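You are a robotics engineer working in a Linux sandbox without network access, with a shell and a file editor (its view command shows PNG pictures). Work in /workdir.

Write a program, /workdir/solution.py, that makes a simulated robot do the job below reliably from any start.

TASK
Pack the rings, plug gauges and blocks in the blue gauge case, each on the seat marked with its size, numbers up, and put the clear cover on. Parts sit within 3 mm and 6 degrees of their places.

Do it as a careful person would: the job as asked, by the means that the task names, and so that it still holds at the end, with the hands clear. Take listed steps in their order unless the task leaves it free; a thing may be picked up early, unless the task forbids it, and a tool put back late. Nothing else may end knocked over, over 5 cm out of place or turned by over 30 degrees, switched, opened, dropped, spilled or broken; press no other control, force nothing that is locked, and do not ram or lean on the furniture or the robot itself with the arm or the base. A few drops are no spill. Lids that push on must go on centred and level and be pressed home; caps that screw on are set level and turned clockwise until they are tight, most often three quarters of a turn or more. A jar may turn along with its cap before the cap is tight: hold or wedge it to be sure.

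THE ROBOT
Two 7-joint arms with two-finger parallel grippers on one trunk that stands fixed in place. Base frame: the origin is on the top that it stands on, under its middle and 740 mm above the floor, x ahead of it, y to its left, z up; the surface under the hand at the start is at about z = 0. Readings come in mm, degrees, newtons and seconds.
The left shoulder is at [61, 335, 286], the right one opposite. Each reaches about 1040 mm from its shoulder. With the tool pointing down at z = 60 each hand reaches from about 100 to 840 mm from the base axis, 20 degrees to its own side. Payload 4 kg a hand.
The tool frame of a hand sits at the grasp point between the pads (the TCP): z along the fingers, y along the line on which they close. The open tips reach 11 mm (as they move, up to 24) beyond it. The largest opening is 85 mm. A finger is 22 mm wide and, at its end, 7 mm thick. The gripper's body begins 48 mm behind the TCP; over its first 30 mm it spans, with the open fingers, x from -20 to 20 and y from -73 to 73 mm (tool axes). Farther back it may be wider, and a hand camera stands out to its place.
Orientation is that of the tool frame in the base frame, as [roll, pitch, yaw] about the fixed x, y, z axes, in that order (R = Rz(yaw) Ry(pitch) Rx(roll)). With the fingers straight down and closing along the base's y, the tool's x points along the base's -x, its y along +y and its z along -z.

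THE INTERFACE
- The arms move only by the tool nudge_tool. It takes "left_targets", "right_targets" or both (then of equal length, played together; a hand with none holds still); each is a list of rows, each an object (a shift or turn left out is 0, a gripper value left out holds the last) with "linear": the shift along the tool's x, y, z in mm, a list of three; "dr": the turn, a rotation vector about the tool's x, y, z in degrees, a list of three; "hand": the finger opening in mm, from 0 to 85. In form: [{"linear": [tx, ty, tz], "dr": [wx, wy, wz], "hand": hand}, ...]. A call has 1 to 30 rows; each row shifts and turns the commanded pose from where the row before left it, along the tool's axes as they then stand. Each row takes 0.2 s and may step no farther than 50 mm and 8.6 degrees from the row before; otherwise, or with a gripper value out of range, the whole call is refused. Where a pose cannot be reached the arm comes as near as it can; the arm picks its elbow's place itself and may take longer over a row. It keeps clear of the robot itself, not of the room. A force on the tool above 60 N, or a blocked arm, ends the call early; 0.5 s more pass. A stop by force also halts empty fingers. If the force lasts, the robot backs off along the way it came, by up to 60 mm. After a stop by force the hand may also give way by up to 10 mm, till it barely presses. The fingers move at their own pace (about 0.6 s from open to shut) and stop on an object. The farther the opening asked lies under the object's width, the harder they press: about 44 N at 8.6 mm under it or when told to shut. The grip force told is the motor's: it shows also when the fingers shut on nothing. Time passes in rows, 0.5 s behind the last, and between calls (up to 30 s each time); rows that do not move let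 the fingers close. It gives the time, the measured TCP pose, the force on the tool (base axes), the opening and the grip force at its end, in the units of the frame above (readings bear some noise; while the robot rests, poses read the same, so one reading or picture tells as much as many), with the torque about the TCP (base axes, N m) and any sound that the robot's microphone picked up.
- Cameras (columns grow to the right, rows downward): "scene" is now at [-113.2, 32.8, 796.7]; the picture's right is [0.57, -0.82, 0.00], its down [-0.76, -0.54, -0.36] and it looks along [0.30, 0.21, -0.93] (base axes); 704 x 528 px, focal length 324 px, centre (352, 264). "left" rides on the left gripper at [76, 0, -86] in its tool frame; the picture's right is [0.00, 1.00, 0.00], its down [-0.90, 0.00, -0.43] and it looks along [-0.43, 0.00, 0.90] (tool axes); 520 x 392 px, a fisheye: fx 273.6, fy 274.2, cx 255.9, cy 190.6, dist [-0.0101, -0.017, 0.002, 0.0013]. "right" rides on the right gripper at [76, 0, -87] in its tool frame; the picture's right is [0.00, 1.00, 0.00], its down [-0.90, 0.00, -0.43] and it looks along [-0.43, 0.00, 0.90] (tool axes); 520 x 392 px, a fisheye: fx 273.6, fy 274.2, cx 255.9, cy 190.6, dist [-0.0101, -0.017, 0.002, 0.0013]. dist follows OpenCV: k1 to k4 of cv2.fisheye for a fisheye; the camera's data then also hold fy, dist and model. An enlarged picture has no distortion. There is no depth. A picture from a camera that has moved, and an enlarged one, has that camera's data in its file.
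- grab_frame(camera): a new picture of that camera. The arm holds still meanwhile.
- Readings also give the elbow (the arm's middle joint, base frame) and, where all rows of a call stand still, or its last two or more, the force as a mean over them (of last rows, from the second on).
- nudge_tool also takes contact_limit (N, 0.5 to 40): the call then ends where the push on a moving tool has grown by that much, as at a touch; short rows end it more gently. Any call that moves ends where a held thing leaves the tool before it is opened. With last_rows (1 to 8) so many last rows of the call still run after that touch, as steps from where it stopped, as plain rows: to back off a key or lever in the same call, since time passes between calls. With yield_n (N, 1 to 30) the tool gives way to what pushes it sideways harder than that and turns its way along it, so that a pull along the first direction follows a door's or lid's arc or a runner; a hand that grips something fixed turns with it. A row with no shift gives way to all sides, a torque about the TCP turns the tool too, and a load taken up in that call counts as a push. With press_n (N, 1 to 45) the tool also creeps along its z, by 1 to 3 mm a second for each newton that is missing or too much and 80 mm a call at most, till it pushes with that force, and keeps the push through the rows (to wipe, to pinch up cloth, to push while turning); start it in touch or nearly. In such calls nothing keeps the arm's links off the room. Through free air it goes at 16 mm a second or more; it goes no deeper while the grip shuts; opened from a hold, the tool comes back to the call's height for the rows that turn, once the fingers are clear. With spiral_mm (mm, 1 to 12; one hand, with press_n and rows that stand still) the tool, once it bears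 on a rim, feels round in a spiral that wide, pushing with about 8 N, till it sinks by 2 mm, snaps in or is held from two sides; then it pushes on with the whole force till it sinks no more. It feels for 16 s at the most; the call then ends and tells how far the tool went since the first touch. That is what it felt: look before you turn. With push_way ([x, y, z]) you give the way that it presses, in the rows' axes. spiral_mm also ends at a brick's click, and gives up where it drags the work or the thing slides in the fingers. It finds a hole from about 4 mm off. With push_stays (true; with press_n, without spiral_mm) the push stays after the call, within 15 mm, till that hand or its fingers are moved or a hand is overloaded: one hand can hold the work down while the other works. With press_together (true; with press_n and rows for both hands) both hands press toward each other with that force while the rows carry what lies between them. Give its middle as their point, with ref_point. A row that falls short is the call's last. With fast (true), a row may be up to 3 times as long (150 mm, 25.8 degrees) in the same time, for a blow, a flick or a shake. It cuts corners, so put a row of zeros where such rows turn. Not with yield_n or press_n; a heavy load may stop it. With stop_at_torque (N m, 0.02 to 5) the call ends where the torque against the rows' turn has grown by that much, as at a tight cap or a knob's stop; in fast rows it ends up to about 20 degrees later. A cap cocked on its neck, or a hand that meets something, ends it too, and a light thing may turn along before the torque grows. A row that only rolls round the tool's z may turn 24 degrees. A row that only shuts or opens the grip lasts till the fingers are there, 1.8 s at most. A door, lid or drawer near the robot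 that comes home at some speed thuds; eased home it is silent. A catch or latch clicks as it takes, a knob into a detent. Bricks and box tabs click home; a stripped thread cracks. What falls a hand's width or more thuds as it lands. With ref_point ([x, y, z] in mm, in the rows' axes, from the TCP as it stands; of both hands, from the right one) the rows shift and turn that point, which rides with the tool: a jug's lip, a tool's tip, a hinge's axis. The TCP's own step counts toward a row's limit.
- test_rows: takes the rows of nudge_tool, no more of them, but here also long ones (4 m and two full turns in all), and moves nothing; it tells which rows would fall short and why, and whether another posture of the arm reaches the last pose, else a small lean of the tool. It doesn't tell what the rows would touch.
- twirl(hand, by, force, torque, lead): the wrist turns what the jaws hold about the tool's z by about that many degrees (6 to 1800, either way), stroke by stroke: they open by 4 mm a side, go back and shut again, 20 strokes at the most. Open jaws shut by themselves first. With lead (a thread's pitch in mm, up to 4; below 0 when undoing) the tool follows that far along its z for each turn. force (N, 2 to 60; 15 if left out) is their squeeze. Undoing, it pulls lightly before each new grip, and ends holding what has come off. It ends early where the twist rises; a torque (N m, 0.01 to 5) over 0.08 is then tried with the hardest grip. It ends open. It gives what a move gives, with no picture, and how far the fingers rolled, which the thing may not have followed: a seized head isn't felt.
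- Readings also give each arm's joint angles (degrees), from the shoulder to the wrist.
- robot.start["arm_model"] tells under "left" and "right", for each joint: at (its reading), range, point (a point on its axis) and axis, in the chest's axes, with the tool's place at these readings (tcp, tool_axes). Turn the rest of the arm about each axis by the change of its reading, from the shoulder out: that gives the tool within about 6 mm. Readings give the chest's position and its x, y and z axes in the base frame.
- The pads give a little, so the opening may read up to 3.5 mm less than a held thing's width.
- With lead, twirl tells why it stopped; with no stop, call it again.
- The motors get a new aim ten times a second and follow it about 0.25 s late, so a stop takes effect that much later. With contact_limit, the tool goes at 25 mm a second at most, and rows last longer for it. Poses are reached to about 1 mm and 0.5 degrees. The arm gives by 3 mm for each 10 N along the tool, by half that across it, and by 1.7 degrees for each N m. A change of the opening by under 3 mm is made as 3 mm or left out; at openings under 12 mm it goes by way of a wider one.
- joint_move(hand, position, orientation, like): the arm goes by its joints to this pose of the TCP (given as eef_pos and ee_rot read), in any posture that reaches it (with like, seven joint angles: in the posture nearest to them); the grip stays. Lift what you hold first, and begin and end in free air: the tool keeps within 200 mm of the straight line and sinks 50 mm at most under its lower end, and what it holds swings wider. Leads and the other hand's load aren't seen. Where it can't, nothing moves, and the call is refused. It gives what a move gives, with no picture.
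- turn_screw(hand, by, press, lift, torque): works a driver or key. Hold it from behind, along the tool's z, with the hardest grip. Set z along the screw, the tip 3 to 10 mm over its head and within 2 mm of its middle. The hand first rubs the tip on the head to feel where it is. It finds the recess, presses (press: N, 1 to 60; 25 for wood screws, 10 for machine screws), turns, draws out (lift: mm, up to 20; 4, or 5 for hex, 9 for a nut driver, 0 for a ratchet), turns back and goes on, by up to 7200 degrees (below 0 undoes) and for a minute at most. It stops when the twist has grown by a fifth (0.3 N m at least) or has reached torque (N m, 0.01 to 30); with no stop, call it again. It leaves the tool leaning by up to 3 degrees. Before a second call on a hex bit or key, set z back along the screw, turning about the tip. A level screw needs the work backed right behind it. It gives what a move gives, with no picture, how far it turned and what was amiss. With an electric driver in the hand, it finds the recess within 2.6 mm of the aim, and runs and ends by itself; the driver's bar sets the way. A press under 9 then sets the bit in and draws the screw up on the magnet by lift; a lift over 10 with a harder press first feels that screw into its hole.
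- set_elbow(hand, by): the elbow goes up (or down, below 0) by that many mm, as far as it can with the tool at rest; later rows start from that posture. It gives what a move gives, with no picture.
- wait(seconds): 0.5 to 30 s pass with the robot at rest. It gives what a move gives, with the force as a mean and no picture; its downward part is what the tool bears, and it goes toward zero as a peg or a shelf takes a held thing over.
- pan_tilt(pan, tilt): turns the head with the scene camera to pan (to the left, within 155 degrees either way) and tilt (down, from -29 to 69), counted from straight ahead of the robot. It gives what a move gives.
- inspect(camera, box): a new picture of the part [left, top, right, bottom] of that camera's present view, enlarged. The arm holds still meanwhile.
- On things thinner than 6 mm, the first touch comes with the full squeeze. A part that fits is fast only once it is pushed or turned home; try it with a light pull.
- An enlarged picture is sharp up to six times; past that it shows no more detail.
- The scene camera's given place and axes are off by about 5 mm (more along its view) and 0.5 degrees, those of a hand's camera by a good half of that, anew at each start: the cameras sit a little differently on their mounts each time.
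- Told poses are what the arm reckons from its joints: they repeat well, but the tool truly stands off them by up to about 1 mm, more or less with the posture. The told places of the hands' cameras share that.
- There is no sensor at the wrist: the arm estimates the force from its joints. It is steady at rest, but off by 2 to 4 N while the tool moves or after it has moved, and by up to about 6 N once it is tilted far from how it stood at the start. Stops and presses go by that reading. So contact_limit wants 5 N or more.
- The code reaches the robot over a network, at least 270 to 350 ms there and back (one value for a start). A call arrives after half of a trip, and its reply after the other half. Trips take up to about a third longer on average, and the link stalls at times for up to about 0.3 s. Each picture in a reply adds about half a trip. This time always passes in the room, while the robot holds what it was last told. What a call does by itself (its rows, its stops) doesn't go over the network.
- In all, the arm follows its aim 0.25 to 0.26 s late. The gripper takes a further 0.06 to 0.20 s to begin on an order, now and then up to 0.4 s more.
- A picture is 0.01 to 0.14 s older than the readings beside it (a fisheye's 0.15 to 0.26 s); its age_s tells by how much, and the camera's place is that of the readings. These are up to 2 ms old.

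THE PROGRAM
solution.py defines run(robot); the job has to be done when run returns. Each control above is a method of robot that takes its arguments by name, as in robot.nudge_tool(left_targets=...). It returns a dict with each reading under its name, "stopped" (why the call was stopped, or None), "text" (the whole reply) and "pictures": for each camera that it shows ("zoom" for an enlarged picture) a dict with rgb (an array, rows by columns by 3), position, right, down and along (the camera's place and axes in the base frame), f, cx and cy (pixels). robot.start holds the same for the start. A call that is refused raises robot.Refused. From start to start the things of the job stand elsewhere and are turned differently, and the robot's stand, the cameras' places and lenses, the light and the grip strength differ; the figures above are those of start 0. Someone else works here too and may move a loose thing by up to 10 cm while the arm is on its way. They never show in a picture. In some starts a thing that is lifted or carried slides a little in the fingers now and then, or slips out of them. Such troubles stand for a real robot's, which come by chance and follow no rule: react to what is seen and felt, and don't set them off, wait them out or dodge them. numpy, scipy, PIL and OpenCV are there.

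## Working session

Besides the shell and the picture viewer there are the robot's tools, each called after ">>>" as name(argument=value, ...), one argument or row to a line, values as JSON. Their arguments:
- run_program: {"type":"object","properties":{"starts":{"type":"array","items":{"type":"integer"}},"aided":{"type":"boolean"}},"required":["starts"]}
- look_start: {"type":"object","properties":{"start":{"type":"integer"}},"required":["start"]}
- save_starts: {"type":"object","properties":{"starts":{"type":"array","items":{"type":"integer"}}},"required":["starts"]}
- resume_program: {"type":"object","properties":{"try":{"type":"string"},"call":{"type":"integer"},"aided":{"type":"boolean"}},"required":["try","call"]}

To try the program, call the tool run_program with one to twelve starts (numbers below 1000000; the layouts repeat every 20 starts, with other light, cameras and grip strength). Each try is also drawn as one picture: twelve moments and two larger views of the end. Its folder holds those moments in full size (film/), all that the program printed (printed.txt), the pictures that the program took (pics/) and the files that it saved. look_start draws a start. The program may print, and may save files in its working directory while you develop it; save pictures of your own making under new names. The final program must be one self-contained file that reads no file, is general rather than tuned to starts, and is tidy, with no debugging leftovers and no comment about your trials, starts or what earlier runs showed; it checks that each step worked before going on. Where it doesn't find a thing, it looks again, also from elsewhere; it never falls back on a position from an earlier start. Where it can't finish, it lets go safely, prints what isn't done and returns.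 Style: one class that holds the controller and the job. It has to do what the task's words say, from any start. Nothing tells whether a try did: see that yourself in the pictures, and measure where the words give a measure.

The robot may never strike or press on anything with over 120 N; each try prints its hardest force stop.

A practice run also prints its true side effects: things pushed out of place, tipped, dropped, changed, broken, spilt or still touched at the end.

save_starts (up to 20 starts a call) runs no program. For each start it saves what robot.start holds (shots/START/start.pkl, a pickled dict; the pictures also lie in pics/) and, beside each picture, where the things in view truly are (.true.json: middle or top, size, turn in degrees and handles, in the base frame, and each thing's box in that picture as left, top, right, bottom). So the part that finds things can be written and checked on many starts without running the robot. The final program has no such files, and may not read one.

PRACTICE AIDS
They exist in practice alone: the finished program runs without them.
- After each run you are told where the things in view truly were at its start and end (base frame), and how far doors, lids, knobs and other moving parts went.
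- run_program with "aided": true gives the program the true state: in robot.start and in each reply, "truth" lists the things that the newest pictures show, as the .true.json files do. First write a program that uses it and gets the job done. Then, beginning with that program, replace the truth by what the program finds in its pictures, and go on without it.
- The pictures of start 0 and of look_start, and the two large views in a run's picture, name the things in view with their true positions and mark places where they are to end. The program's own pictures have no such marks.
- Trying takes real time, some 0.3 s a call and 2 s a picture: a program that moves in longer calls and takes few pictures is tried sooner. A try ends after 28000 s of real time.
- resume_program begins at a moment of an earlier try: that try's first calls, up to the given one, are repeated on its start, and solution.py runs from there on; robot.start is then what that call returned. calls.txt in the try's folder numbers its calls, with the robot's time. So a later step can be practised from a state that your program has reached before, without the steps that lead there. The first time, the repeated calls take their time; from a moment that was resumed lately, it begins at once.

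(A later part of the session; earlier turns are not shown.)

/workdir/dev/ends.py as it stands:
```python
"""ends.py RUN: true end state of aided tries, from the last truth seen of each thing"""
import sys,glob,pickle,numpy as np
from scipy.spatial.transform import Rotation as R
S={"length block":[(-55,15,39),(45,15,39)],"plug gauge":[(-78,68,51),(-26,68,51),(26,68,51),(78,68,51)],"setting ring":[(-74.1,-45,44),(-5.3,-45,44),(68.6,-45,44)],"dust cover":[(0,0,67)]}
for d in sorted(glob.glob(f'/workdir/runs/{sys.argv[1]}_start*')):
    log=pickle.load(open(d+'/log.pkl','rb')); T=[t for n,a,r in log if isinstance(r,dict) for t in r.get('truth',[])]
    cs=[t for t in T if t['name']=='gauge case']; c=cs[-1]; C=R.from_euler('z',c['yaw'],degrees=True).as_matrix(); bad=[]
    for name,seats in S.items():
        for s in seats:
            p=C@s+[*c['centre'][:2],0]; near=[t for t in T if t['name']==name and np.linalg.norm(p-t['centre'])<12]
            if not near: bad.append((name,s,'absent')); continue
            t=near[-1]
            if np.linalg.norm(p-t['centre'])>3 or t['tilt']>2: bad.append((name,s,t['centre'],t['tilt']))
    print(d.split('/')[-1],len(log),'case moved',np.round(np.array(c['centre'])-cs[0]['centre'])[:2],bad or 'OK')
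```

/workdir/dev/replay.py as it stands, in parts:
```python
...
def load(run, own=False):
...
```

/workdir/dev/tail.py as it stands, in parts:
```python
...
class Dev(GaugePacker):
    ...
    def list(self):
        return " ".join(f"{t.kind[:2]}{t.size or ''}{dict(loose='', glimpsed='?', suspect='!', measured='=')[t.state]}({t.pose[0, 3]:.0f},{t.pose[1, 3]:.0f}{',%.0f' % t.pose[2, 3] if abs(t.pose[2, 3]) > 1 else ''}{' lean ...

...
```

>>> run_program(
  starts=[101,112,113,114,115,116,117,118,119,121,141,161],
  aided=true,
)

```text
start 101: the program ran to its end; ended at 430 s after 314 calls; force stops 0; side effects: none; picture: runs/024_start101/film.png
truly, at the start (base frame, mm): setting ring middle [423.0, -39.0, 8.0], turned -72.0 degrees; setting ring middle [259.0, -213.0, 8.0], turned -8.0 degrees; setting ring middle [70.0, 141.0, 8.0], turned 172.0 degrees; plug gauge middle [179.0, -290.0, 31.0], turned -168.0 degrees; plug gauge middle [363.0, -154.0, 31.0], turned -24.0 degrees; plug gauge middle [225.0, -47.0, 31.0], turned 89.0 degrees; plug gauge middle [279.0, -19.0, 31.0], turned 39.0 degrees; length block middle [288.0, -88.0, 10.0], turned -177.0 degrees; length block middle [434.0, -144.0, 10.0], turned 178.0 degrees; dust cover middle [311.0, 469.0, 51.0], turned -89.0 degrees; gauge case middle [235.0, 150.0, 24.0], turned 90.0 degrees
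truly, at the end (base frame, mm): setting ring middle [280.0, 76.0, 44.0], turned -42.0 degrees; setting ring middle [280.0, 145.0, 44.0], turned 53.0 degrees; setting ring middle [280.0, 219.0, 44.0], turned 158.0 degrees; plug gauge middle [167.0, 72.0, 51.0], turned -135.0 degrees; plug gauge middle [167.0, 124.0, 51.0], turned -100.0 degrees; plug gauge middle [167.0, 176.0, 51.0], turned 89.0 degrees; plug gauge middle [167.0, 228.0, 51.0], turned 25.0 degrees; length block middle [220.0, 96.0, 39.0], turned 90.0 degrees; length block middle [220.0, 195.0, 39.0], turned -90.0 degrees; dust cover middle [236.0, 150.0, 67.0], turned -90.0 degrees
Trying again: the block has moved.
All gauges are packed and the cover is on.

start 112: the program ran to its end; ended at 839 s after 655 calls; force stops 0; side effects: none; picture: runs/024_start112/film.png
truly, at the start (base frame, mm): setting ring middle [303.0, -108.0, 8.0], turned 15.0 degrees; setting ring middle [-36.0, 189.0, 8.0], turned -31.0 degrees; setting ring middle [279.0, -10.0, 8.0], turned -105.0 degrees; plug gauge middle [0.0, 288.0, 31.0], turned 164.0 degrees; plug gauge middle [291.0, -169.0, 31.0], turned -77.0 degrees; plug gauge middle [-67.0, 105.0, 31.0], turned 108.0 degrees; plug gauge middle [267.0, 90.0, 31.0], turned 80.0 degrees; length block middle [227.0, -98.0, 10.0], turned 62.0 degrees; length block middle [393.0, -126.0, 10.0], turned 122.0 degrees; dust cover middle [291.0, 542.0, 51.0], turned 23.0 degrees; gauge case middle [235.0, 250.0, 24.0], turned 90.0 degrees
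truly, at the end (base frame, mm): setting ring middle [280.0, 176.0, 44.0], turned 56.0 degrees; setting ring middle [280.0, 245.0, 44.0], turned -99.0 degrees; setting ring middle [280.0, 319.0, 44.0], turned -45.0 degrees; plug gauge middle [167.0, 172.0, 51.0], turned -106.0 degrees; plug gauge middle [167.0, 224.0, 51.0], turned 178.0 degrees; plug gauge middle [167.0, 277.0, 51.0], turned -101.0 degrees; plug gauge middle [166.0, 328.0, 51.0], turned 125.0 degrees; length block middle [220.0, 195.0, 39.0], turned 90.0 degrees; length block middle [220.0, 295.0, 39.0], turned 90.0 degrees; dust cover middle [235.0, 252.0, 67.0], turned -90.0 degrees; deburring brush middle [300.0, -885.0, 31.0], turned 90.0 degrees; drill middle [97.0, -783.0, 56.0], turned 90.0 degrees
Trying again: found no place to set the plug down.
Trying again: found no place to set the plug down.
Trying again: the left hand did not get there (out of reach).
Trying again: the left hand did not get there (out of reach).
Trying again: the left hand did not get there (out of reach).
Trying again: the left hand did not get there (out of reach).
Trying again: the left hand did not get there (out of reach).
Trying again: the left hand did not get there (out of reach).
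Trying again: the left hand did not get there (out of reach).
Trying again: the left hand did not get there (out of reach).
Trying again: the left hand did not get there (out of reach).
Trying again: found no place to set the ring down.
Trying again: found no place to set the ring down.
Trying again: the left arm found no way aside.
Trying again: found no place to set the ring down.
Trying again: the left arm found no way aside.
All gauges are packed and the cover is on.

start 113: the program ran to its end; ended at 528 s after 377 calls; force stops 0; side effects: none; picture: runs/024_start113/film.png
truly, at the start (base frame, mm): setting ring middle [231.0, 18.0, 8.0], turned 113.0 degrees; setting ring middle [166.0, -66.0, 8.0], turned 156.0 degrees; setting ring middle [506.0, -160.0, 8.0], turned 61.0 degrees; plug gauge middle [43.0, -70.0, 31.0], turned -6.0 degrees; plug gauge middle [443.0, 211.0, 31.0], turned -169.0 degrees; plug gauge middle [355.0, 250.0, 31.0], turned 19.0 degrees; plug gauge middle [454.0, -341.0, 31.0], turned -68.0 degrees; length block middle [267.0, 175.0, 10.0], turned -77.0 degrees; length block middle [118.0, 117.0, 10.0], turned 11.0 degrees; dust cover middle [418.0, -515.0, 51.0], turned 39.0 degrees; plug gauge stand middle [420.0, 65.0, 11.0], turned -90.0 degrees; gauge case middle [315.0, -200.0, 24.0], turned -90.0 degrees
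truly, at the end (base frame, mm): setting ring middle [270.0, -126.0, 44.0], turned 82.0 degrees; setting ring middle [270.0, -195.0, 44.0], turned -159.0 degrees; setting ring middle [270.0, -269.0, 44.0], turned 46.0 degrees; plug gauge middle [383.0, -122.0, 51.0], turned 34.0 degrees; plug gauge middle [383.0, -174.0, 51.0], turned 161.0 degrees; plug gauge middle [383.0, -226.0, 51.0], turned -116.0 degrees; plug gauge middle [383.0, -278.0, 51.0], turned -54.0 degrees; length block middle [330.0, -145.0, 39.0], turned -90.0 degrees; length block middle [330.0, -245.0, 39.0], turned -90.0 degrees; dust cover middle [315.0, -200.0, 67.0], turned 90.0 degrees
Trying again: the plug slipped out of the fingers.
All gauges are packed and the cover is on.

start 114: the program ran to its end; ended at 424 s after 314 calls; force stops 0; side effects: none; picture: runs/024_start114/film.png
truly, at the start (base frame, mm): setting ring middle [155.0, 33.0, 8.0], turned -33.0 degrees; setting ring middle [421.0, -253.0, 8.0], turned 68.0 degrees; setting ring middle [496.0, 10.0, 8.0], turned -175.0 degrees; plug gauge middle [227.0, 37.0, 31.0], turned -73.0 degrees; plug gauge middle [418.0, 154.0, 31.0], turned 77.0 degrees; plug gauge middle [297.0, -32.0, 31.0], turned -17.0 degrees; plug gauge middle [255.0, -90.0, 31.0], turned 92.0 degrees; length block middle [70.0, -74.0, 10.0], turned -64.0 degrees; length block middle [263.0, 210.0, 10.0], turned 175.0 degrees; dust cover middle [186.0, -545.0, 51.0], turned -129.0 degrees; plug gauge stand middle [370.0, 15.0, 11.0], turned -90.0 degrees; gauge case middle [265.0, -250.0, 24.0], turned -90.0 degrees
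truly, at the end (base frame, mm): setting ring middle [220.0, -176.0, 44.0], turned -47.0 degrees; setting ring middle [220.0, -245.0, 44.0], turned 38.0 degrees; setting ring middle [220.0, -319.0, 44.0], turned 140.0 degrees; plug gauge middle [333.0, -172.0, 51.0], turned -27.0 degrees; plug gauge middle [333.0, -224.0, 51.0], turned 77.0 degrees; plug gauge middle [333.0, -276.0, 51.0], turned -17.0 degrees; plug gauge middle [333.0, -328.0, 51.0], turned 136.0 degrees; length block middle [280.0, -195.0, 39.0], turned -90.0 degrees; length block middle [280.0, -296.0, 39.0], turned -90.0 degrees; dust cover middle [266.0, -249.0, 67.0], turned 90.0 degrees; collet board middle [295.0, 855.0, 12.0], turned -90.0 degrees
Trying again: the fingers did not close on the block.
All gauges are packed and the cover is on.

start 115: the program ran to its end; ended at 369 s after 277 calls; force stops 0; side effects: none; picture: runs/024_start115/film.png
truly, at the start (base frame, mm): setting ring middle [542.0, -166.0, 8.0], turned 158.0 degrees; setting ring middle [104.0, -43.0, 8.0], turned 109.0 degrees; setting ring middle [113.0, -230.0, 8.0], turned 35.0 degrees; plug gauge middle [280.0, -73.0, 31.0], turned -166.0 degrees; plug gauge middle [458.0, -158.0, 31.0], turned -139.0 degrees; plug gauge middle [358.0, -256.0, 31.0], turned -55.0 degrees; plug gauge middle [465.0, -285.0, 31.0], turned -32.0 degrees; length block middle [361.0, -181.0, 10.0], turned 70.0 degrees; length block middle [516.0, 187.0, 10.0], turned 39.0 degrees; dust cover middle [257.0, 507.0, 51.0], turned -11.0 degrees; gauge case middle [335.0, 150.0, 24.0], turned 90.0 degrees; plug gauge stand middle [230.0, -115.0, 11.0], turned 90.0 degrees
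truly, at the end (base frame, mm): setting ring middle [380.0, 76.0, 44.0], turned 128.0 degrees; setting ring middle [380.0, 145.0, 44.0], turned 139.0 degrees; setting ring middle [380.0, 219.0, 44.0], turned 64.0 degrees; plug gauge middle [267.0, 72.0, 51.0], turned -166.0 degrees; plug gauge middle [267.0, 124.0, 51.0], turned -154.0 degrees; plug gauge middle [267.0, 176.0, 51.0], turned 49.0 degrees; plug gauge middle [267.0, 228.0, 51.0], turned 178.0 degrees; length block middle [320.0, 95.0, 39.0], turned 90.0 degrees; length block middle [320.0, 195.0, 39.0], turned 90.0 degrees; dust cover middle [335.0, 150.0, 67.0], turned -90.0 degrees
All gauges are packed and the cover is on.

start 116: the program ran to its end; ended at 409 s after 303 calls; force stops 0; side effects: none; picture: runs/024_start116/film.png
truly, at the start (base frame, mm): setting ring middle [581.0, 81.0, 8.0], turned 172.0 degrees; setting ring middle [133.0, -68.0, 8.0], turned 140.0 degrees; setting ring middle [416.0, -221.0, 8.0], turned -4.0 degrees; plug gauge middle [425.0, -18.0, 31.0], turned -99.0 degrees; plug gauge middle [324.0, 103.0, 31.0], turned 130.0 degrees; plug gauge middle [131.0, 161.0, 31.0], turned 56.0 degrees; plug gauge middle [190.0, 184.0, 31.0], turned 76.0 degrees; length block middle [333.0, 29.0, 10.0], turned 123.0 degrees; length block middle [499.0, -78.0, 10.0], turned -122.0 degrees; dust cover middle [279.0, 504.0, 51.0], turned -169.0 degrees; gauge case middle [335.0, 250.0, 24.0], turned 90.0 degrees; plug gauge stand middle [230.0, -15.0, 11.0], turned 90.0 degrees
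truly, at the end (base frame, mm): setting ring middle [380.0, 177.0, 44.0], turned 143.0 degrees; setting ring middle [380.0, 245.0, 44.0], turned 79.0 degrees; setting ring middle [380.0, 319.0, 44.0], turned 132.0 degrees; plug gauge middle [267.0, 173.0, 51.0], turned -55.0 degrees; plug gauge middle [267.0, 224.0, 51.0], turned 146.0 degrees; plug gauge middle [267.0, 277.0, 51.0], turned -4.0 degrees; plug gauge middle [267.0, 328.0, 51.0], turned 17.0 degrees; length block middle [320.0, 196.0, 39.0], turned 90.0 degrees; length block middle [320.0, 295.0, 39.0], turned -90.0 degrees; dust cover middle [336.0, 251.0, 67.0], turned 90.0 degrees; drill middle [197.0, -783.0, 56.0], turned 90.0 degrees; deburring brush middle [400.0, -885.0, 31.0], turned 90.0 degrees; collet board middle [305.0, -855.0, 12.0], turned 90.0 degrees; end mill middle [197.0, -855.0, 50.0], turned 90.0 degrees
All gauges are packed and the cover is on.

start 117: the program ran to its end; ended at 444 s after 329 calls; force stops 0; side effects: none; picture: runs/024_start117/film.png
truly, at the start (base frame, mm): setting ring middle [530.0, 206.0, 8.0], turned -126.0 degrees; setting ring middle [505.0, -121.0, 8.0], turned -176.0 degrees; setting ring middle [295.0, 148.0, 8.0], turned 167.0 degrees; plug gauge middle [609.0, 47.0, 31.0], turned 91.0 degrees; plug gauge middle [437.0, -221.0, 31.0], turned -174.0 degrees; plug gauge middle [171.0, 5.0, 31.0], turned 144.0 degrees; plug gauge middle [306.0, -35.0, 31.0], turned -130.0 degrees; length block middle [233.0, -33.0, 10.0], turned -127.0 degrees; length block middle [124.0, -191.0, 10.0], turned -157.0 degrees; dust cover middle [434.0, -516.0, 51.0], turned -152.0 degrees; plug gauge stand middle [420.0, 65.0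, 11.0], turned -90.0 degrees; gauge case middle [315.0, -200.0, 24.0], turned -90.0 degrees
truly, at the end (base frame, mm): setting ring middle [270.0, -126.0, 44.0], turned -171.0 degrees; setting ring middle [270.0, -195.0, 44.0], turned 24.0 degrees; setting ring middle [270.0, -269.0, 44.0], turned 179.0 degrees; plug gauge middle [383.0, -122.0, 51.0], turned 75.0 degrees; plug gauge middle [383.0, -174.0, 51.0], turned -145.0 degrees; plug gauge middle [383.0, -226.0, 51.0], turned 143.0 degrees; plug gauge middle [383.0, -279.0, 51.0], turned -100.0 degrees; length block middle [330.0, -146.0, 39.0], turned -90.0 degrees; length block middle [330.0, -245.0, 39.0], turned -90.0 degrees; dust cover middle [315.0, -200.0, 67.0], turned -90.0 degrees; drill middle [453.0, 833.0, 56.0], turned -90.0 degrees; end mill middle [453.0, 905.0, 50.0], turned -90.0 degrees
Trying again: the ring slipped out of the fingers.
All gauges are packed and the cover is on.

start 118: the program ran to its end; ended at 409 s after 307 calls; force stops 0; side effects: none; picture: runs/024_start118/film.png
truly, at the start (base frame, mm): setting ring middle [169.0, 252.0, 8.0], turned 70.0 degrees; setting ring middle [106.0, -81.0, 8.0], turned -112.0 degrees; setting ring middle [483.0, -81.0, 8.0], turned 174.0 degrees; plug gauge middle [170.0, 110.0, 31.0], turned 142.0 degrees; plug gauge middle [534.0, 223.0, 31.0], turned -131.0 degrees; plug gauge middle [446.0, 22.0, 31.0], turned 34.0 degrees; plug gauge middle [342.0, 41.0, 31.0], turned -28.0 degrees; length block middle [193.0, 164.0, 10.0], turned -106.0 degrees; length block middle [169.0, -207.0, 10.0], turned -24.0 degrees; dust cover middle [449.0, 551.0, 51.0], turned 43.0 degrees; gauge case middle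 [335.0, 250.0, 24.0], turned 90.0 degrees; plug gauge stand middle [230.0, -15.0, 11.0], turned 90.0 degrees
truly, at the end (base frame, mm): setting ring middle [380.0, 176.0, 44.0], turned 55.0 degrees; setting ring middle [380.0, 245.0, 44.0], turned -166.0 degrees; setting ring middle [380.0, 319.0, 44.0], turned -52.0 degrees; plug gauge middle [267.0, 172.0, 51.0], turned 157.0 degrees; plug gauge middle [267.0, 224.0, 51.0], turned -162.0 degrees; plug gauge middle [267.0, 276.0, 51.0], turned 44.0 degrees; plug gauge middle [267.0, 328.0, 51.0], turned 16.0 degrees; length block middle [320.0, 195.0, 39.0], turned -90.0 degrees; length block middle [320.0, 295.0, 39.0], turned -90.0 degrees; dust cover middle [335.0, 250.0, 67.0], turned -90.0 degrees; drill middle [197.0, -783.0, 56.0], turned 90.0 degrees; deburring brush middle [400.0, -885.0, 31.0], turned 90.0 degrees; collet board middle [305.0, -855.0, 12.0], turned 90.0 degrees; end mill middle [197.0, -855.0, 50.0], turned 90.0 degrees
All gauges are packed and the cover is on.

start 119: the program ran to its end; ended at 551 s after 384 calls; force stops 0; side effects: none; picture: runs/024_start119/film.png
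truly, at the start (base frame, mm): setting ring middle [236.0, 104.0, 8.0], turned 178.0 degrees; setting ring middle [389.0, 242.0, 8.0], turned 120.0 degrees; setting ring middle [140.0, -25.0, 8.0], turned 74.0 degrees; plug gauge middle [483.0, 123.0, 31.0], turned 0.0 degrees; plug gauge middle [532.0, -200.0, 31.0], turned -96.0 degrees; plug gauge middle [225.0, 169.0, 31.0], turned -159.0 degrees; plug gauge middle [353.0, 91.0, 31.0], turned -120.0 degrees; length block middle [216.0, 30.0, 10.0], turned 87.0 degrees; length block middle [478.0, -130.0, 10.0], turned 64.0 degrees; dust cover middle [387.0, -546.0, 51.0], turned 58.0 degrees; plug gauge stand middle [420.0, 65.0, 11.0], turned -90.0 degrees; gauge case middle [315.0, -200.0, 24.0], turned -90.0 degrees
truly, at the end (base frame, mm): setting ring middle [270.0, -126.0, 44.0], turned 163.0 degrees; setting ring middle [270.0, -195.0, 44.0], turned 75.0 degrees; setting ring middle [270.0, -269.0, 44.0], turned 179.0 degrees; plug gauge middle [383.0, -122.0, 51.0], turned -59.0 degrees; plug gauge middle [383.0, -175.0, 51.0], turned -127.0 degrees; plug gauge middle [383.0, -226.0, 51.0], turned -84.0 degrees; plug gauge middle [383.0, -279.0, 51.0], turned -75.0 degrees; length block middle [330.0, -146.0, 39.0], turned 90.0 degrees; length block middle [330.0, -245.0, 39.0], turned 90.0 degrees; dust cover middle [315.0, -199.0, 67.0], turned 90.0 degrees
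Trying again: the cover has moved.
All gauges are packed and the cover is on.

start 121: the program ran to its end; ended at 434 s after 312 calls; force stops 0; side effects: none; picture: runs/024_start121/film.png
truly, at the start (base frame, mm): setting ring middle [423.0, -39.0, 8.0], turned -72.0 degrees; setting ring middle [259.0, -213.0, 8.0], turned -8.0 degrees; setting ring middle [70.0, 141.0, 8.0], turned 172.0 degrees; plug gauge middle [179.0, -290.0, 31.0], turned -168.0 degrees; plug gauge middle [363.0, -154.0, 31.0], turned -24.0 degrees; plug gauge middle [225.0, -47.0, 31.0], turned 89.0 degrees; plug gauge middle [279.0, -19.0, 31.0], turned 39.0 degrees; length block middle [288.0, -89.0, 10.0], turned -177.0 degrees; length block middle [434.0, -144.0, 10.0], turned 178.0 degrees; dust cover middle [311.0, 469.0, 51.0], turned -89.0 degrees; gauge case middle [235.0, 150.0, 24.0], turned 90.0 degrees
truly, at the end (base frame, mm): setting ring middle [280.0, 76.0, 44.0], turned -44.0 degrees; setting ring middle [280.0, 145.0, 44.0], turned 82.0 degrees; setting ring middle [280.0, 219.0, 44.0], turned 158.0 degrees; plug gauge middle [167.0, 72.0, 51.0], turned -123.0 degrees; plug gauge middle [167.0, 124.0, 51.0], turned -84.0 degrees; plug gauge middle [167.0, 176.0, 51.0], turned 119.0 degrees; plug gauge middle [167.0, 228.0, 51.0], turned 54.0 degrees; length block middle [221.0, 95.0, 39.0], turned -90.0 degrees; length block middle [220.0, 195.0, 39.0], turned -90.0 degrees; dust cover middle [235.0, 149.0, 67.0], turned -90.0 degrees
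All gauges are packed and the cover is on.

start 141: the program ran to its end; ended at 628 s after 450 calls; force stops 0; side effects: none; picture: runs/024_start141/film.png
truly, at the start (base frame, mm): setting ring middle [423.0, -39.0, 8.0], turned -72.0 degrees; setting ring middle [259.0, -213.0, 8.0], turned -8.0 degrees; setting ring middle [70.0, 141.0, 8.0], turned 172.0 degrees; plug gauge middle [179.0, -290.0, 31.0], turned -168.0 degrees; plug gauge middle [363.0, -154.0, 31.0], turned -24.0 degrees; plug gauge middle [225.0, -47.0, 31.0], turned 89.0 degrees; plug gauge middle [279.0, -19.0, 31.0], turned 39.0 degrees; length block middle [288.0, -88.0, 10.0], turned -177.0 degrees; length block middle [434.0, -144.0, 10.0], turned 178.0 degrees; dust cover middle [311.0, 469.0, 51.0], turned -89.0 degrees; gauge case middle [235.0, 150.0, 24.0], turned 90.0 degrees
truly, at the end (base frame, mm): setting ring middle [280.0, 76.0, 44.0], turned -121.0 degrees; setting ring middle [280.0, 145.0, 44.0], turned -8.0 degrees; setting ring middle [280.0, 219.0, 44.0], turned -180.0 degrees; plug gauge middle [167.0, 72.0, 51.0], turned 132.0 degrees; plug gauge middle [167.0, 124.0, 51.0], turned -130.0 degrees; plug gauge middle [167.0, 176.0, 51.0], turned 29.0 degrees; plug gauge middle [167.0, 228.0, 51.0], turned 54.0 degrees; length block middle [220.0, 95.0, 39.0], turned -90.0 degrees; length block middle [220.0, 195.0, 39.0], turned -90.0 degrees; dust cover middle [235.0, 150.0, 67.0], turned -90.0 degrees
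Trying again: the plug slipped out of the fingers.
Trying again: the ring has moved.
Trying again: the ring slipped out of the fingers.
Trying again: the cover slipped out of the fingers.
All gauges are packed and the cover is on.

start 161: the program ran to its end; ended at 585 s after 401 calls; force stops 0; side effects: none; picture: runs/024_start161/film.png
truly, at the start (base frame, mm): setting ring middle [423.0, -39.0, 8.0], turned -72.0 degrees; setting ring middle [259.0, -213.0, 8.0], turned -8.0 degrees; setting ring middle [70.0, 141.0, 8.0], turned 172.0 degrees; plug gauge middle [179.0, -290.0, 31.0], turned -168.0 degrees; plug gauge middle [363.0, -154.0, 31.0], turned -24.0 degrees; plug gauge middle [225.0, -47.0, 31.0], turned 89.0 degrees; plug gauge middle [279.0, -19.0, 31.0], turned 39.0 degrees; length block middle [288.0, -88.0, 10.0], turned -177.0 degrees; length block middle [434.0, -144.0, 10.0], turned 178.0 degrees; dust cover middle [311.0, 469.0, 51.0], turned -89.0 degrees; gauge case middle [235.0, 150.0, 24.0], turned 90.0 degrees
truly, at the end (base frame, mm): setting ring middle [280.0, 76.0, 44.0], turned -43.0 degrees; setting ring middle [280.0, 145.0, 44.0], turned 82.0 degrees; setting ring middle [280.0, 219.0, 44.0], turned 158.0 degrees; plug gauge middle [167.0, 72.0, 51.0], turned -104.0 degrees; plug gauge middle [167.0, 124.0, 51.0], turned -83.0 degrees; plug gauge middle [167.0, 176.0, 51.0], turned 120.0 degrees; plug gauge middle [167.0, 228.0, 51.0], turned 55.0 degrees; length block middle [220.0, 95.0, 39.0], turned 90.0 degrees; length block middle [220.0, 195.0, 39.0], turned -89.0 degrees; dust cover middle [236.0, 150.0, 67.0], turned -90.0 degrees
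Trying again: the block slipped out of the fingers.
Trying again: the plug slipped out of the fingers.
All gauges are packed and the cover is on.
```

```bash
cd /workdir; python3 dev/ends.py 024 | cut -c1-150; grep -vE "fit |held |inserted|  read |calibrated|stopped: in row . \(.* hand\): the force" runs/024_start112/dev.txt | sed -E 's/  +/ /g; s/left hand would fall short: //; s/the arm would meet the robot.s body/BODY/; s/another posture of the arm reaches the last pose/ALT/; s/ and [0-9.]+ degrees//; s/^(\[[0-9]+) [0-9]+s\]/\1]/; s/(recovered).*/\1/' | awk -F'[][]' '$2>=130 && $2<=330' | cut -c1-135
```

```text
024_start101 315 case moved [0. 0.] OK
024_start112 656 case moved [0. 0.] OK
024_start113 378 case moved [0. 0.] OK
024_start114 315 case moved [0. 0.] OK
024_start115 278 case moved [0. 0.] OK
024_start116 304 case moved [0. 0.] OK
024_start117 330 case moved [0. 0.] OK
024_start118 308 case moved [0. 0.] OK
024_start119 385 case moved [0. 0.] OK
024_start121 313 case moved [0. 0.] OK
024_start141 451 case moved [0. 0.] OK
024_start161 402 case moved [0. 0.] OK
[131] REFUSED joint_move it found no way there; nothing moved
[131] raised 18
[131] raised 32
[134] REFUSED joint_move it found no way there; nothing moved
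[134] raised 18
[134] raised 32
[137] REFUSED joint_move it found no way there; nothing moved
[137] raised 18
[137] raised 32
[140] REFUSED joint_move it found no way there; nothing moved
[140] raised 18
[140] raised 32
[143] REFUSED joint_move it found no way there; nothing moved
[143] SETBACK found no place to set the plug down
[143] recovered
[143] raised 18
[143] raised 32
[146] REFUSED joint_move it found no way there; nothing moved
[146] raised 18
[146] raised 32
[149] REFUSED joint_move it found no way there; nothing moved
[149] raised 18
[149] raised 32
[152] REFUSED joint_move it found no way there; nothing moved
[152] raised 18
[152] raised 32
[155] REFUSED joint_move it found no way there; nothing moved
[155] raised 18
[155] raised 32
[158] REFUSED joint_move it found no way there; nothing moved
[158] SETBACK found no place to set the plug down
[158] raised 18
[158] raised 32
[161] REFUSED joint_move it found no way there; nothing moved
[165] TRUE SLIDE [-0. -1.2 -0.3 29. ] w 16.8 [432.0, 503.0, 320.0] 31 -117.0 tool [422. 517. 367.]
[167] recovered
[169] TRUE SLIDE [ -0.2 0.3 0.1 -31. ] w 16.8 [418.0, 1.0, 86.0] 0 -86.0 tool [424. -3. 136.]
[173] TRUE SLIDE [-1.6 -0.7 0.2 3. ] w 16.8 [420.0, 0.0, 31.0] 3 -86.0 tool [427. -5. 80.]
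[173] SETBACK the left hand did not get there (out of reach)
[175] recovered
[180] SETBACK the left hand did not get there (out of reach)
[182] recovered
[187] TRUE SLIDE [-2.4 0.4 0.4 4. ] w 16.8 [419.0, 2.0, 31.0] 7 -87.0 tool [429. -4. 79.]
[187] SETBACK the left hand did not get there (out of reach)
[190] recovered
[195] SETBACK the left hand did not get there (out of reach)
[198] recovered
[203] TRUE SLIDE [-2.3 -0.1 -0.8 3. ] w 16.8 [417.0, 2.0, 32.0] 10 -87.0 tool [428. -5. 78.]
[203] SETBACK the left hand did not get there (out of reach)
[206] recovered
[211] TRUE SLIDE [-1.6 0.2 0.3 3. ] w 16.8 [416.0, 3.0, 32.0] 13 -87.0 tool [428. -5. 78.]
[211] SETBACK the left hand did not get there (out of reach)
[214] recovered
[219] TRUE SLIDE [-1.5 0.1 0.3 4. ] w 16.8 [413.0, 4.0, 32.0] 17 -88.0 tool [426. -4. 77.]
[222] ASIDE loose [420. 0. 0.] TRUE-EST [8.0, -3.0, -22.0] tilt 90 (est 0.0)
[222] == plug 20 loose [267. 90. 0.]
[230] lined up plug 20 left tilt 30>30 w20 to 0 cost 2.3 direct True [265.9 90.8 0. ] TRUE-EST [1.1, -0.8, 0.0] tilt 0 (est 0.0) [-106.
[247] done plug 20 TRUE-EST [-0.7, 0.3, 0.0] tilt 0 (est 0.0)
[247] == plug None loose [ 290. -169. 0.]
[255] lined up plug 14 left tilt 30>30 w17 to 0 cost 1.9 direct True [ 290.3 -168.4 0. ] TRUE-EST [0.7, -0.6, 0.0] tilt 0 (est 0.0) [-1
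[268] TRUE SLIDE [-1.1 -1.4 1.5 1. ] w 16.8 [167.0, 226.0, 69.0] 1 178.0 tool [166. 216. 96.]
[272] done plug 14 TRUE-EST [0.2, -0.1, 0.0] tilt 0 (est 0.0)
[272] == ring 25 loose [-34. 189. 0.]
[274] raised 18
[274] raised 32
[281] test: row 1 (row 1: BODY; short by 339.0 mm; ALT)
[281] lined up ring 25 left tilt 30>30 w50 to 0 cost 1.6 direct True [-34.8 190.1 0. ] TRUE-EST [-1.2, -1.1, 0.0] tilt 0 (est 0.0) [ -1
[287] raised 18
[287] raised 32
[290] REFUSED joint_move it found no way there; nothing moved
[290] raised 18
[290] raised 32
[293] REFUSED joint_move it found no way there; nothing moved
[293] raised 18
[293] raised 32
[296] REFUSED joint_move it found no way there; nothing moved
[296] raised 18
[296] raised 32
[299] REFUSED joint_move it found no way there; nothing moved
[299] raised 18
[299] raised 32
[302] REFUSED joint_move it found no way there; nothing moved
[302] raised 18
[302] raised 32
[305] REFUSED joint_move it found no way there; nothing moved
[305] raised 18
[305] raised 32
[308] REFUSED joint_move it found no way there; nothing moved
[308] raised 18
[308] raised 32
[311] REFUSED joint_move it found no way there; nothing moved
[311] raised 18
[311] raised 32
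[314] REFUSED joint_move it found no way there; nothing moved
[314] raised 18
[314] raised 32
[317] REFUSED joint_move it found no way there; nothing moved
[317] raised 18
[317] raised 32
[320] REFUSED joint_move it found no way there; nothing moved
[320] raised 18
[320] raised 32
[323] REFUSED joint_move it found no way there; nothing moved
[323] raised 18
[323] raised 32
[326] REFUSED joint_move it found no way there; nothing moved
[326] raised 18
[326] raised 32
[329] REFUSED joint_move it found no way there; nothing moved
[329] raised 18
[329] raised 32
```

```bash
cd /workdir; grep -vE "fit |held |inserted|  read |calibrated|stopped: in row . \(.* hand\): the force|raised|REFUSED" runs/024_start112/dev.txt | sed -E 's/  +/ /g; s/left hand would fall short: //; s/the arm would meet the robot.s body/BODY/; s/another posture of the arm reaches the last pose/ALT/; s/ and [0-9.]+ degrees//; s/^(\[[0-9]+) [0-9]+s\]/\1]/; s/(recovered).*/\1/; s/TRUE-EST.*\(est [0-9.]+\)//' | awk -F'[][]' '($2>=40 && $2<=130) || $2>=330' | cut -c1-175
python3 - <<'E'
import pickle,numpy as np
log=pickle.load(open('/workdir/runs/024_start112/log.pkl','rb'))
for i in list(range(160,183)):
    n,a,r=log[i]
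    if isinstance(r,str): print(i,n,r); continue
    if n=='test_rows': print(i,n,r['text'][:100]); continue
    if n in('nudge_tool','joint_move'): print(i,n,len(a.get('left_targets',[])),r['left_eef_pos'],r['left_ee_rot'],r['left_wrist_force'],np.round(r['left_joint angles']),r['stopped'],[l[:150] for l in r['text'].split('\n') if 'reach' in l])
E
```

```text
[47] done block 40  dyaw 0.4
[47] == block 55 loose [ 397. -122. 0.]
[55] lined up block 55 left tilt 30>30 w55 to 0 cost 2.2 direct True [ 392.7 -125.1 0. ]  dyaw 0.3 [-132. -60. -129. 57. -62. 103. -40.]
[68] TRUE SLIDE [ 0.1 -1.8 1.4 0. ] w 54.8 [220.0, 295.0, 49.0] 0 90.0 tool [229. 294. 72.]
[72] done block 55  dyaw 0.5
[72] == plug None loose [ -0. 292. 0.]
[73] test: row 1 (row 1: BODY; short by 154.0 mm; ALT)
[81] test: row 1 (row 1: BODY; short by 205.0 mm; ALT)
[81] lined up plug 12 left tilt 45>45 w17 to 0 cost 3.5 direct True [ -0. 292.2 0. ]  [ 9. -53. -111. 111. -22. 90. 47.]
[98] done plug 12 
[98] == plug None loose [-66. 106. 0.]
[99] test: row 1 (row 1: BODY; short by 167.0 mm; ALT)
[107] lined up plug 17 left tilt 30>30 w17 to 0 cost 2.3 direct True [-66.1 104.4 0. ]  [ -4. -26. -146. 110. 9. 67. 47.]
[332] SETBACK found no place to set the ring down
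[332] recovered
[362] SETBACK found no place to set the ring down
[371] recovered
[401] SETBACK found no place to set the ring down
[410] recovered
[437] joint_move [ -0. 68. -14. 60. -23. 102. 145.] [ -2. 60. -20. 58. -22. 109. 137.]
[439] TRUE SLIDE [-1. -0.4 0.2 90. ] w 50.0 [447.0, 123.0, 106.0] 90 -60.0 tool [462. 132. 112.]
[444] ASIDE suspect [440. 120. 25.] 
[444] == ring 30 loose [278. -10. 0.]
[452] lined up ring 30 left tilt 15>15 w56 to 0 cost 0.6 direct True [278.4 -10.4 0. ]  [68. 37. 17. 83. -9. 76. 10.]
[469] done ring 30 
[469] == PIN plug 17 glimpsed [417. -31. 51.]
[478] lies s0.81 n270 lean 90 bottom -0.1
[478] PINNED plug None measured s0.81 n270 [400. 12. 8.] 
[478] == plug None measured [400. 12. 8.]
[499] lined up plug None right tilt 45>45 w17 to 0 cost 5.1 direct False [400.1 12.5 8.5]  [ -3. 78. -65. 41. 22. 103. 113.]
[507] TRUE SLIDE [ 0.1 -0.1 -0.5 -89. ] w 16.8 [500.0, -20.0, 112.0] 1 -72.0 tool [483. -15. 131.]
[513] ASIDE loose [500. -20. 0.] 
[513] == plug None loose [500. -20. 0.]
[515] test: right hand would fall short: row 1 (row 1: joint 7 at its end (1 is at the shoulder); short by 5.0 mm; ALT)
[521] lined up plug 17 right tilt 15>15 w17 to 0 cost 0.9 direct True [500.1 -19.4 0. ]  [ 15. 47. -22. 59. 2. 84. -61.]
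[538] done plug 17 
[538] == ring 20 loose [ 302. -107. 0.]
[546] lined up ring 20 right tilt 15>15 w45 to 0 cost 0.8 direct True [ 302.1 -106.7 0. ]  [ 60. 22. 3. 108. 11. 60. -139.]
[563] done ring 20 
[563] == PIN ring 25 suspect [447. 124. 25.]
[572] lies s0.86 n270 lean 90 bottom -0.1
[575] number False lean 90
[580] number True lean 90
[580] PINNED ring 25 measured s0.86 n270 [438. 122. 25.] 
[580] == ring 25 measured [438. 122. 25.]
[587] lined up ring 25 left tilt 45>45 w50 to 0 cost 5.3 direct False [437.5 122.3 25. ]  [ 10. 66. 23. 44. -40. 114. -24.]
[595] TRUE SLIDE [ -0.3 -0. 0.2 -90. ] w 49.6 [500.0, -20.0, 89.0] 0 -38.0 tool [492. -25. 104.]
[601] ASIDE loose [500. -20. 0.] 
[601] == ring 25 loose [500. -20. 0.]
[609] lined up ring 25 left tilt 15>15 w50 to 0 cost 0.9 direct True [500.7 -20. 0. ]  [ 39. 57. 24. 43. -26. 97. -23.]
[626] done ring 25 
[629] == cover None loose [291. 541. 0.]
[636] lined up cover None left tilt 15>15 w18 to 0 cost 1.6 direct True [292.2 541.6 0. ]  dyaw -0.0 [ -3. 24. 48. 96. -11. 81. 31.]
[650] stopped: in row 10 (left hand): the force on the tool changed by as muc [235.1 248.4 122.4]
[653] done cover None  dyaw 0.4
[655] end; real 1172s cpu 89s
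160 nudge_tool 2 [-103.0, 113.2, 231.8] [179.7, 30.1, 165.0] [-1.3, 0.3, -0.5] [  -5.  -18. -144.  112.   15.   72.   49.] None []
161 joint_move it found no way there; nothing moved
162 test_rows every row is in reach
163 nudge_tool 7 [41.8, 82.5, 258.5] [179.7, 30.1, 165.0] [-0.2, 2.5, -0.7] [ -10.   -3. -132.  122.   28.   68.   59.] None []
164 test_rows every row is in reach
165 nudge_tool 30 [421.8, 517.3, 367.1] [179.9, 1.3, -56.9] [-2.3, 0.0, -1.4] [-162.  -27. -103.   79.  -25.   94.  112.] None []
166 nudge_tool 6 [332.7, 610.5, 380.6] [-179.4, 0.5, -40.9] [-1.5, 0.1, 0.2] [-175.  -32.  -88.   80.  -32.   99.  123.] None ['left hand out of reach, approached as far as the arm can: row 5 (row 5: joint 1 at its end (1 is at the shoulder); short by 11.0 mm and 1.0 degrees)']
167 nudge_tool 2 [334.0, 611.3, 380.9] [-179.3, 0.5, -40.9] [-0.6, 0.8, -1.3] [-176.  -29.  -92.   80.  -29.   97.  120.] None ['left hand out of reach, approached as far as the arm can: row 1 (row 1: joint 1 at its end (1 is at the shoulder); short by 10.0 mm and 1.0 degrees)']
168 test_rows every row is in reach
169 nudge_tool 30 [424.1, -3.4, 135.7] [-179.7, 30.0, -29.8] [-2.0, 0.4, 0.0] [-122.  -68. -116.   53.  -47.  113.   19.] None []
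170 nudge_tool 1 [424.1, -3.4, 136.1] [180.0, 29.9, -29.8] [-2.3, 0.4, -0.3] [-122.  -68. -116.   53.  -47.  113.   19.] None []
172 nudge_tool 4 [426.6, -3.5, 80.4] [-179.8, 30.7, -29.7] [-3.1, 0.8, 14.3] [-122.  -72. -118.   54.  -49.  109.   19.] None []
173 nudge_tool 2 [427.4, -5.2, 80.1] [179.5, 30.0, -30.0] [-5.0, 0.2, 27.7] [-122.  -72. -118.   54.  -50.  108.   20.] None []
174 test_rows every row is in reach
175 nudge_tool 6 [425.4, -3.2, 173.6] [179.7, 29.8, -29.9] [-3.1, 0.0, -0.1] [-124.  -64. -120.   50.  -43.  115.   16.] None []
176 test_rows every row is in reach
177 nudge_tool 3 [425.5, -3.5, 137.4] [179.9, 30.4, -29.8] [-2.2, 0.9, -0.2] [-123.  -66. -121.   52.  -44.  112.   17.] None []
179 nudge_tool 4 [426.2, -3.7, 80.0] [179.9, 30.6, -29.8] [-1.9, 2.0, 15.6] [-123.  -71. -121.   54.  -46.  107.   18.] None []
180 nudge_tool 2 [428.2, -4.5, 79.8] [179.7, 30.0, -29.9] [-3.5, 2.4, 28.5] [-123.  -71. -121.   54.  -47.  107.   18.] None []
181 test_rows every row is in reach
182 nudge_tool 6 [425.7, -4.0, 174.8] [179.7, 30.0, -29.9] [-1.4, 0.9, -1.6] [-124.  -64. -120.   50.  -43.  116.   16.] None []
```

```bash
cd /workdir; python3 - <<'E'
import pickle,numpy as np,glob
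for f in sorted(glob.glob('runs/02[14]_*/log.pkl')):
    log=pickle.load(open(f,'rb')); out=[]
    for h in('left','right'):
        prev=None
        for i,(n,a,r) in enumerate(log):
            if isinstance(r,str) or h+'_joint angles' not in r: continue
            j=np.array(r[h+'_joint angles']); fl=j[1]<0
            if prev is not None and fl!=prev: out.append(f"{h[0]}{i}{'F' if fl else 'n'}")
            prev=fl
    print(f[5:17],len(log),' '.join(out))
log=pickle.load(open('runs/024_start112/log.pkl','rb'))
print(log[0][2]['arm_model']['left']['range'], np.round(log[0][2]['arm_model']['left']['point']).tolist(), np.round(log[0][2]['arm_model']['left']['axis'],2).tolist())
for i in list(range(0,32))+list(range(72,116))+list(range(272,290)):
    n,a,r=log[i]
    if isinstance(r,str) or n not in('nudge_tool','joint_move'): continue
    if len(a.get('left_targets',[]))>5 or n=='joint_move': print(i,n,len(a.get('left_targets',[])),np.round(r['left_eef_pos']),np.round(r['left_ee_rot']),np.round(r['left_joint angles']))
E
```

```text
021_start64/ 455 l23F l26n l32F l37n l231F l234n
021_start65/ 297 l265F l269n
021_start66/ 302 
021_start67/ 287 
021_start68/ 320 l23F l28n l38F l41n l45F l57n l280F l285n l309F l319n r33F r36n
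021_start69/ 312 
021_start70/ 306 
021_start71/ 327 
021_start72/ 422 l14F l80n l94F l95n l394F l399n
021_start74/ 329 l29F l34n r283F r294n r319F r328n
021_start75/ 332 l309F l313n
021_start80/ 313 l290F l294n
024_start101 315 l13F l25n
024_start112 656 l14F l437n l628F l633n l644F l646n l652F l655n
024_start113 378 l32F l36n l70F l73n
024_start114 315 r274F r283n
024_start115 278 l255F l259n
024_start116 304 
024_start117 330 
024_start118 308 l13F l15n l25F l30n
024_start119 385 l22F l25n
024_start121 313 l13F l26n
024_start141 451 l13F l25n
024_start161 402 l13F l26n
[[-175.0, 175.0], [-126.0, 126.0], [-175.0, 175.0], [2.0, 145.0], [-175.0, 175.0], [-117.0, 117.0], [-175.0, 175.0]] [[60.0, 330.0, -128.0], [59.0, 335.0, 0.0], [112.0, 351.0, 203.0], [162.0, 354.0, 408.0], [330.0, 246.0, 345.0], [416.0, 194.0, 313.0], [416.0, 194.0, 146.0]] [[0.0, 0.0, -1.0], [-0.17, 0.99, 0.0], [0.26, 0.04, 0.97], [0.47, 0.87, -0.16], [0.82, -0.49, -0.3], [0.52, 0.86, 0.0], [0.0, 0.0, -1.0]]
2 nudge_tool 21 [400. 580. 320.] [180.  -0. -40.] [-36.  16.   0.  85.  -0.  79.  77.]
14 nudge_tool 16 [240. 256. 226.] [-180.    0. -140.] [ -9. -11. -25. 131.  -5.  59. 127.]
18 nudge_tool 21 [239. 256. 226.] [-180.   -0.  -20.] [-39. -16. -46. 131. -13.  61.  20.]
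21 nudge_tool 20 [240. 256. 226.] [180.   0. 100.] [-80. -41. -54. 130. -32.  78. -59.]
26 nudge_tool 20 [ 268. -114.  178.] [-180.   15.  -28.] [ -97.  -48. -129.   74.  -38.   90.   -4.]
31 nudge_tool 6 [ 241. -104.   77.] [-180.   15.  -28.] [ -94.  -54. -132.   85.  -43.   76.    1.]
76 nudge_tool 30 [-86. 173. 304.] [ 180.    5. -132.] [ 42. -25. -59. 114. -19.  85.  37.]
77 nudge_tool 9 [-100.  233.  160.] [-180.   45. -150.] [   9.  -53. -111.  111.  -22.   90.   47.]
82 nudge_tool 6 [-36. 271.  88.] [-180.   45. -150.] [   8.  -58. -115.  127.  -29.   73.   54.]
85 nudge_tool 8 [ -7. 284.  56.] [ 180.   45. -150.] [   6.  -62. -119.  133.  -35.   64.   59.]
89 nudge_tool 21 [171. 162. 156.] [-180.   45.  -60.] [ -80.  -61. -102.  109.  -26.   95.   57.]
95 nudge_tool 7 [171. 164.  76.] [180.  45. -60.] [ -84.  -69. -109.  111.  -35.   88.   58.]
102 nudge_tool 30 [-153.  117.  249.] [-168.   25.  170.] [   4.  -15. -144.  110.   18.   69.   36.]
108 nudge_tool 6 [-95. 112.  96.] [180.  30. 165.] [ -10.  -35. -147.  122.    9.   46.   48.]
111 nudge_tool 8 [-74. 106.  57.] [180.  30. 165.] [ -14.  -40. -148.  126.    8.   36.   50.]
276 nudge_tool 30 [-111.  146.  189.] [-178.   23. -149.] [ -10.  -24. -135.  113.   -6.   71.   28.]
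282 nudge_tool 6 [-59. 176.  64.] [-180.   30. -150.] [ -19.  -40. -142.  125.  -14.   50.   38.]
285 nudge_tool 8 [-40. 187.  26.] [ 180.   30. -150.] [ -22.  -45. -146.  130.  -18.   41.   42.]
```

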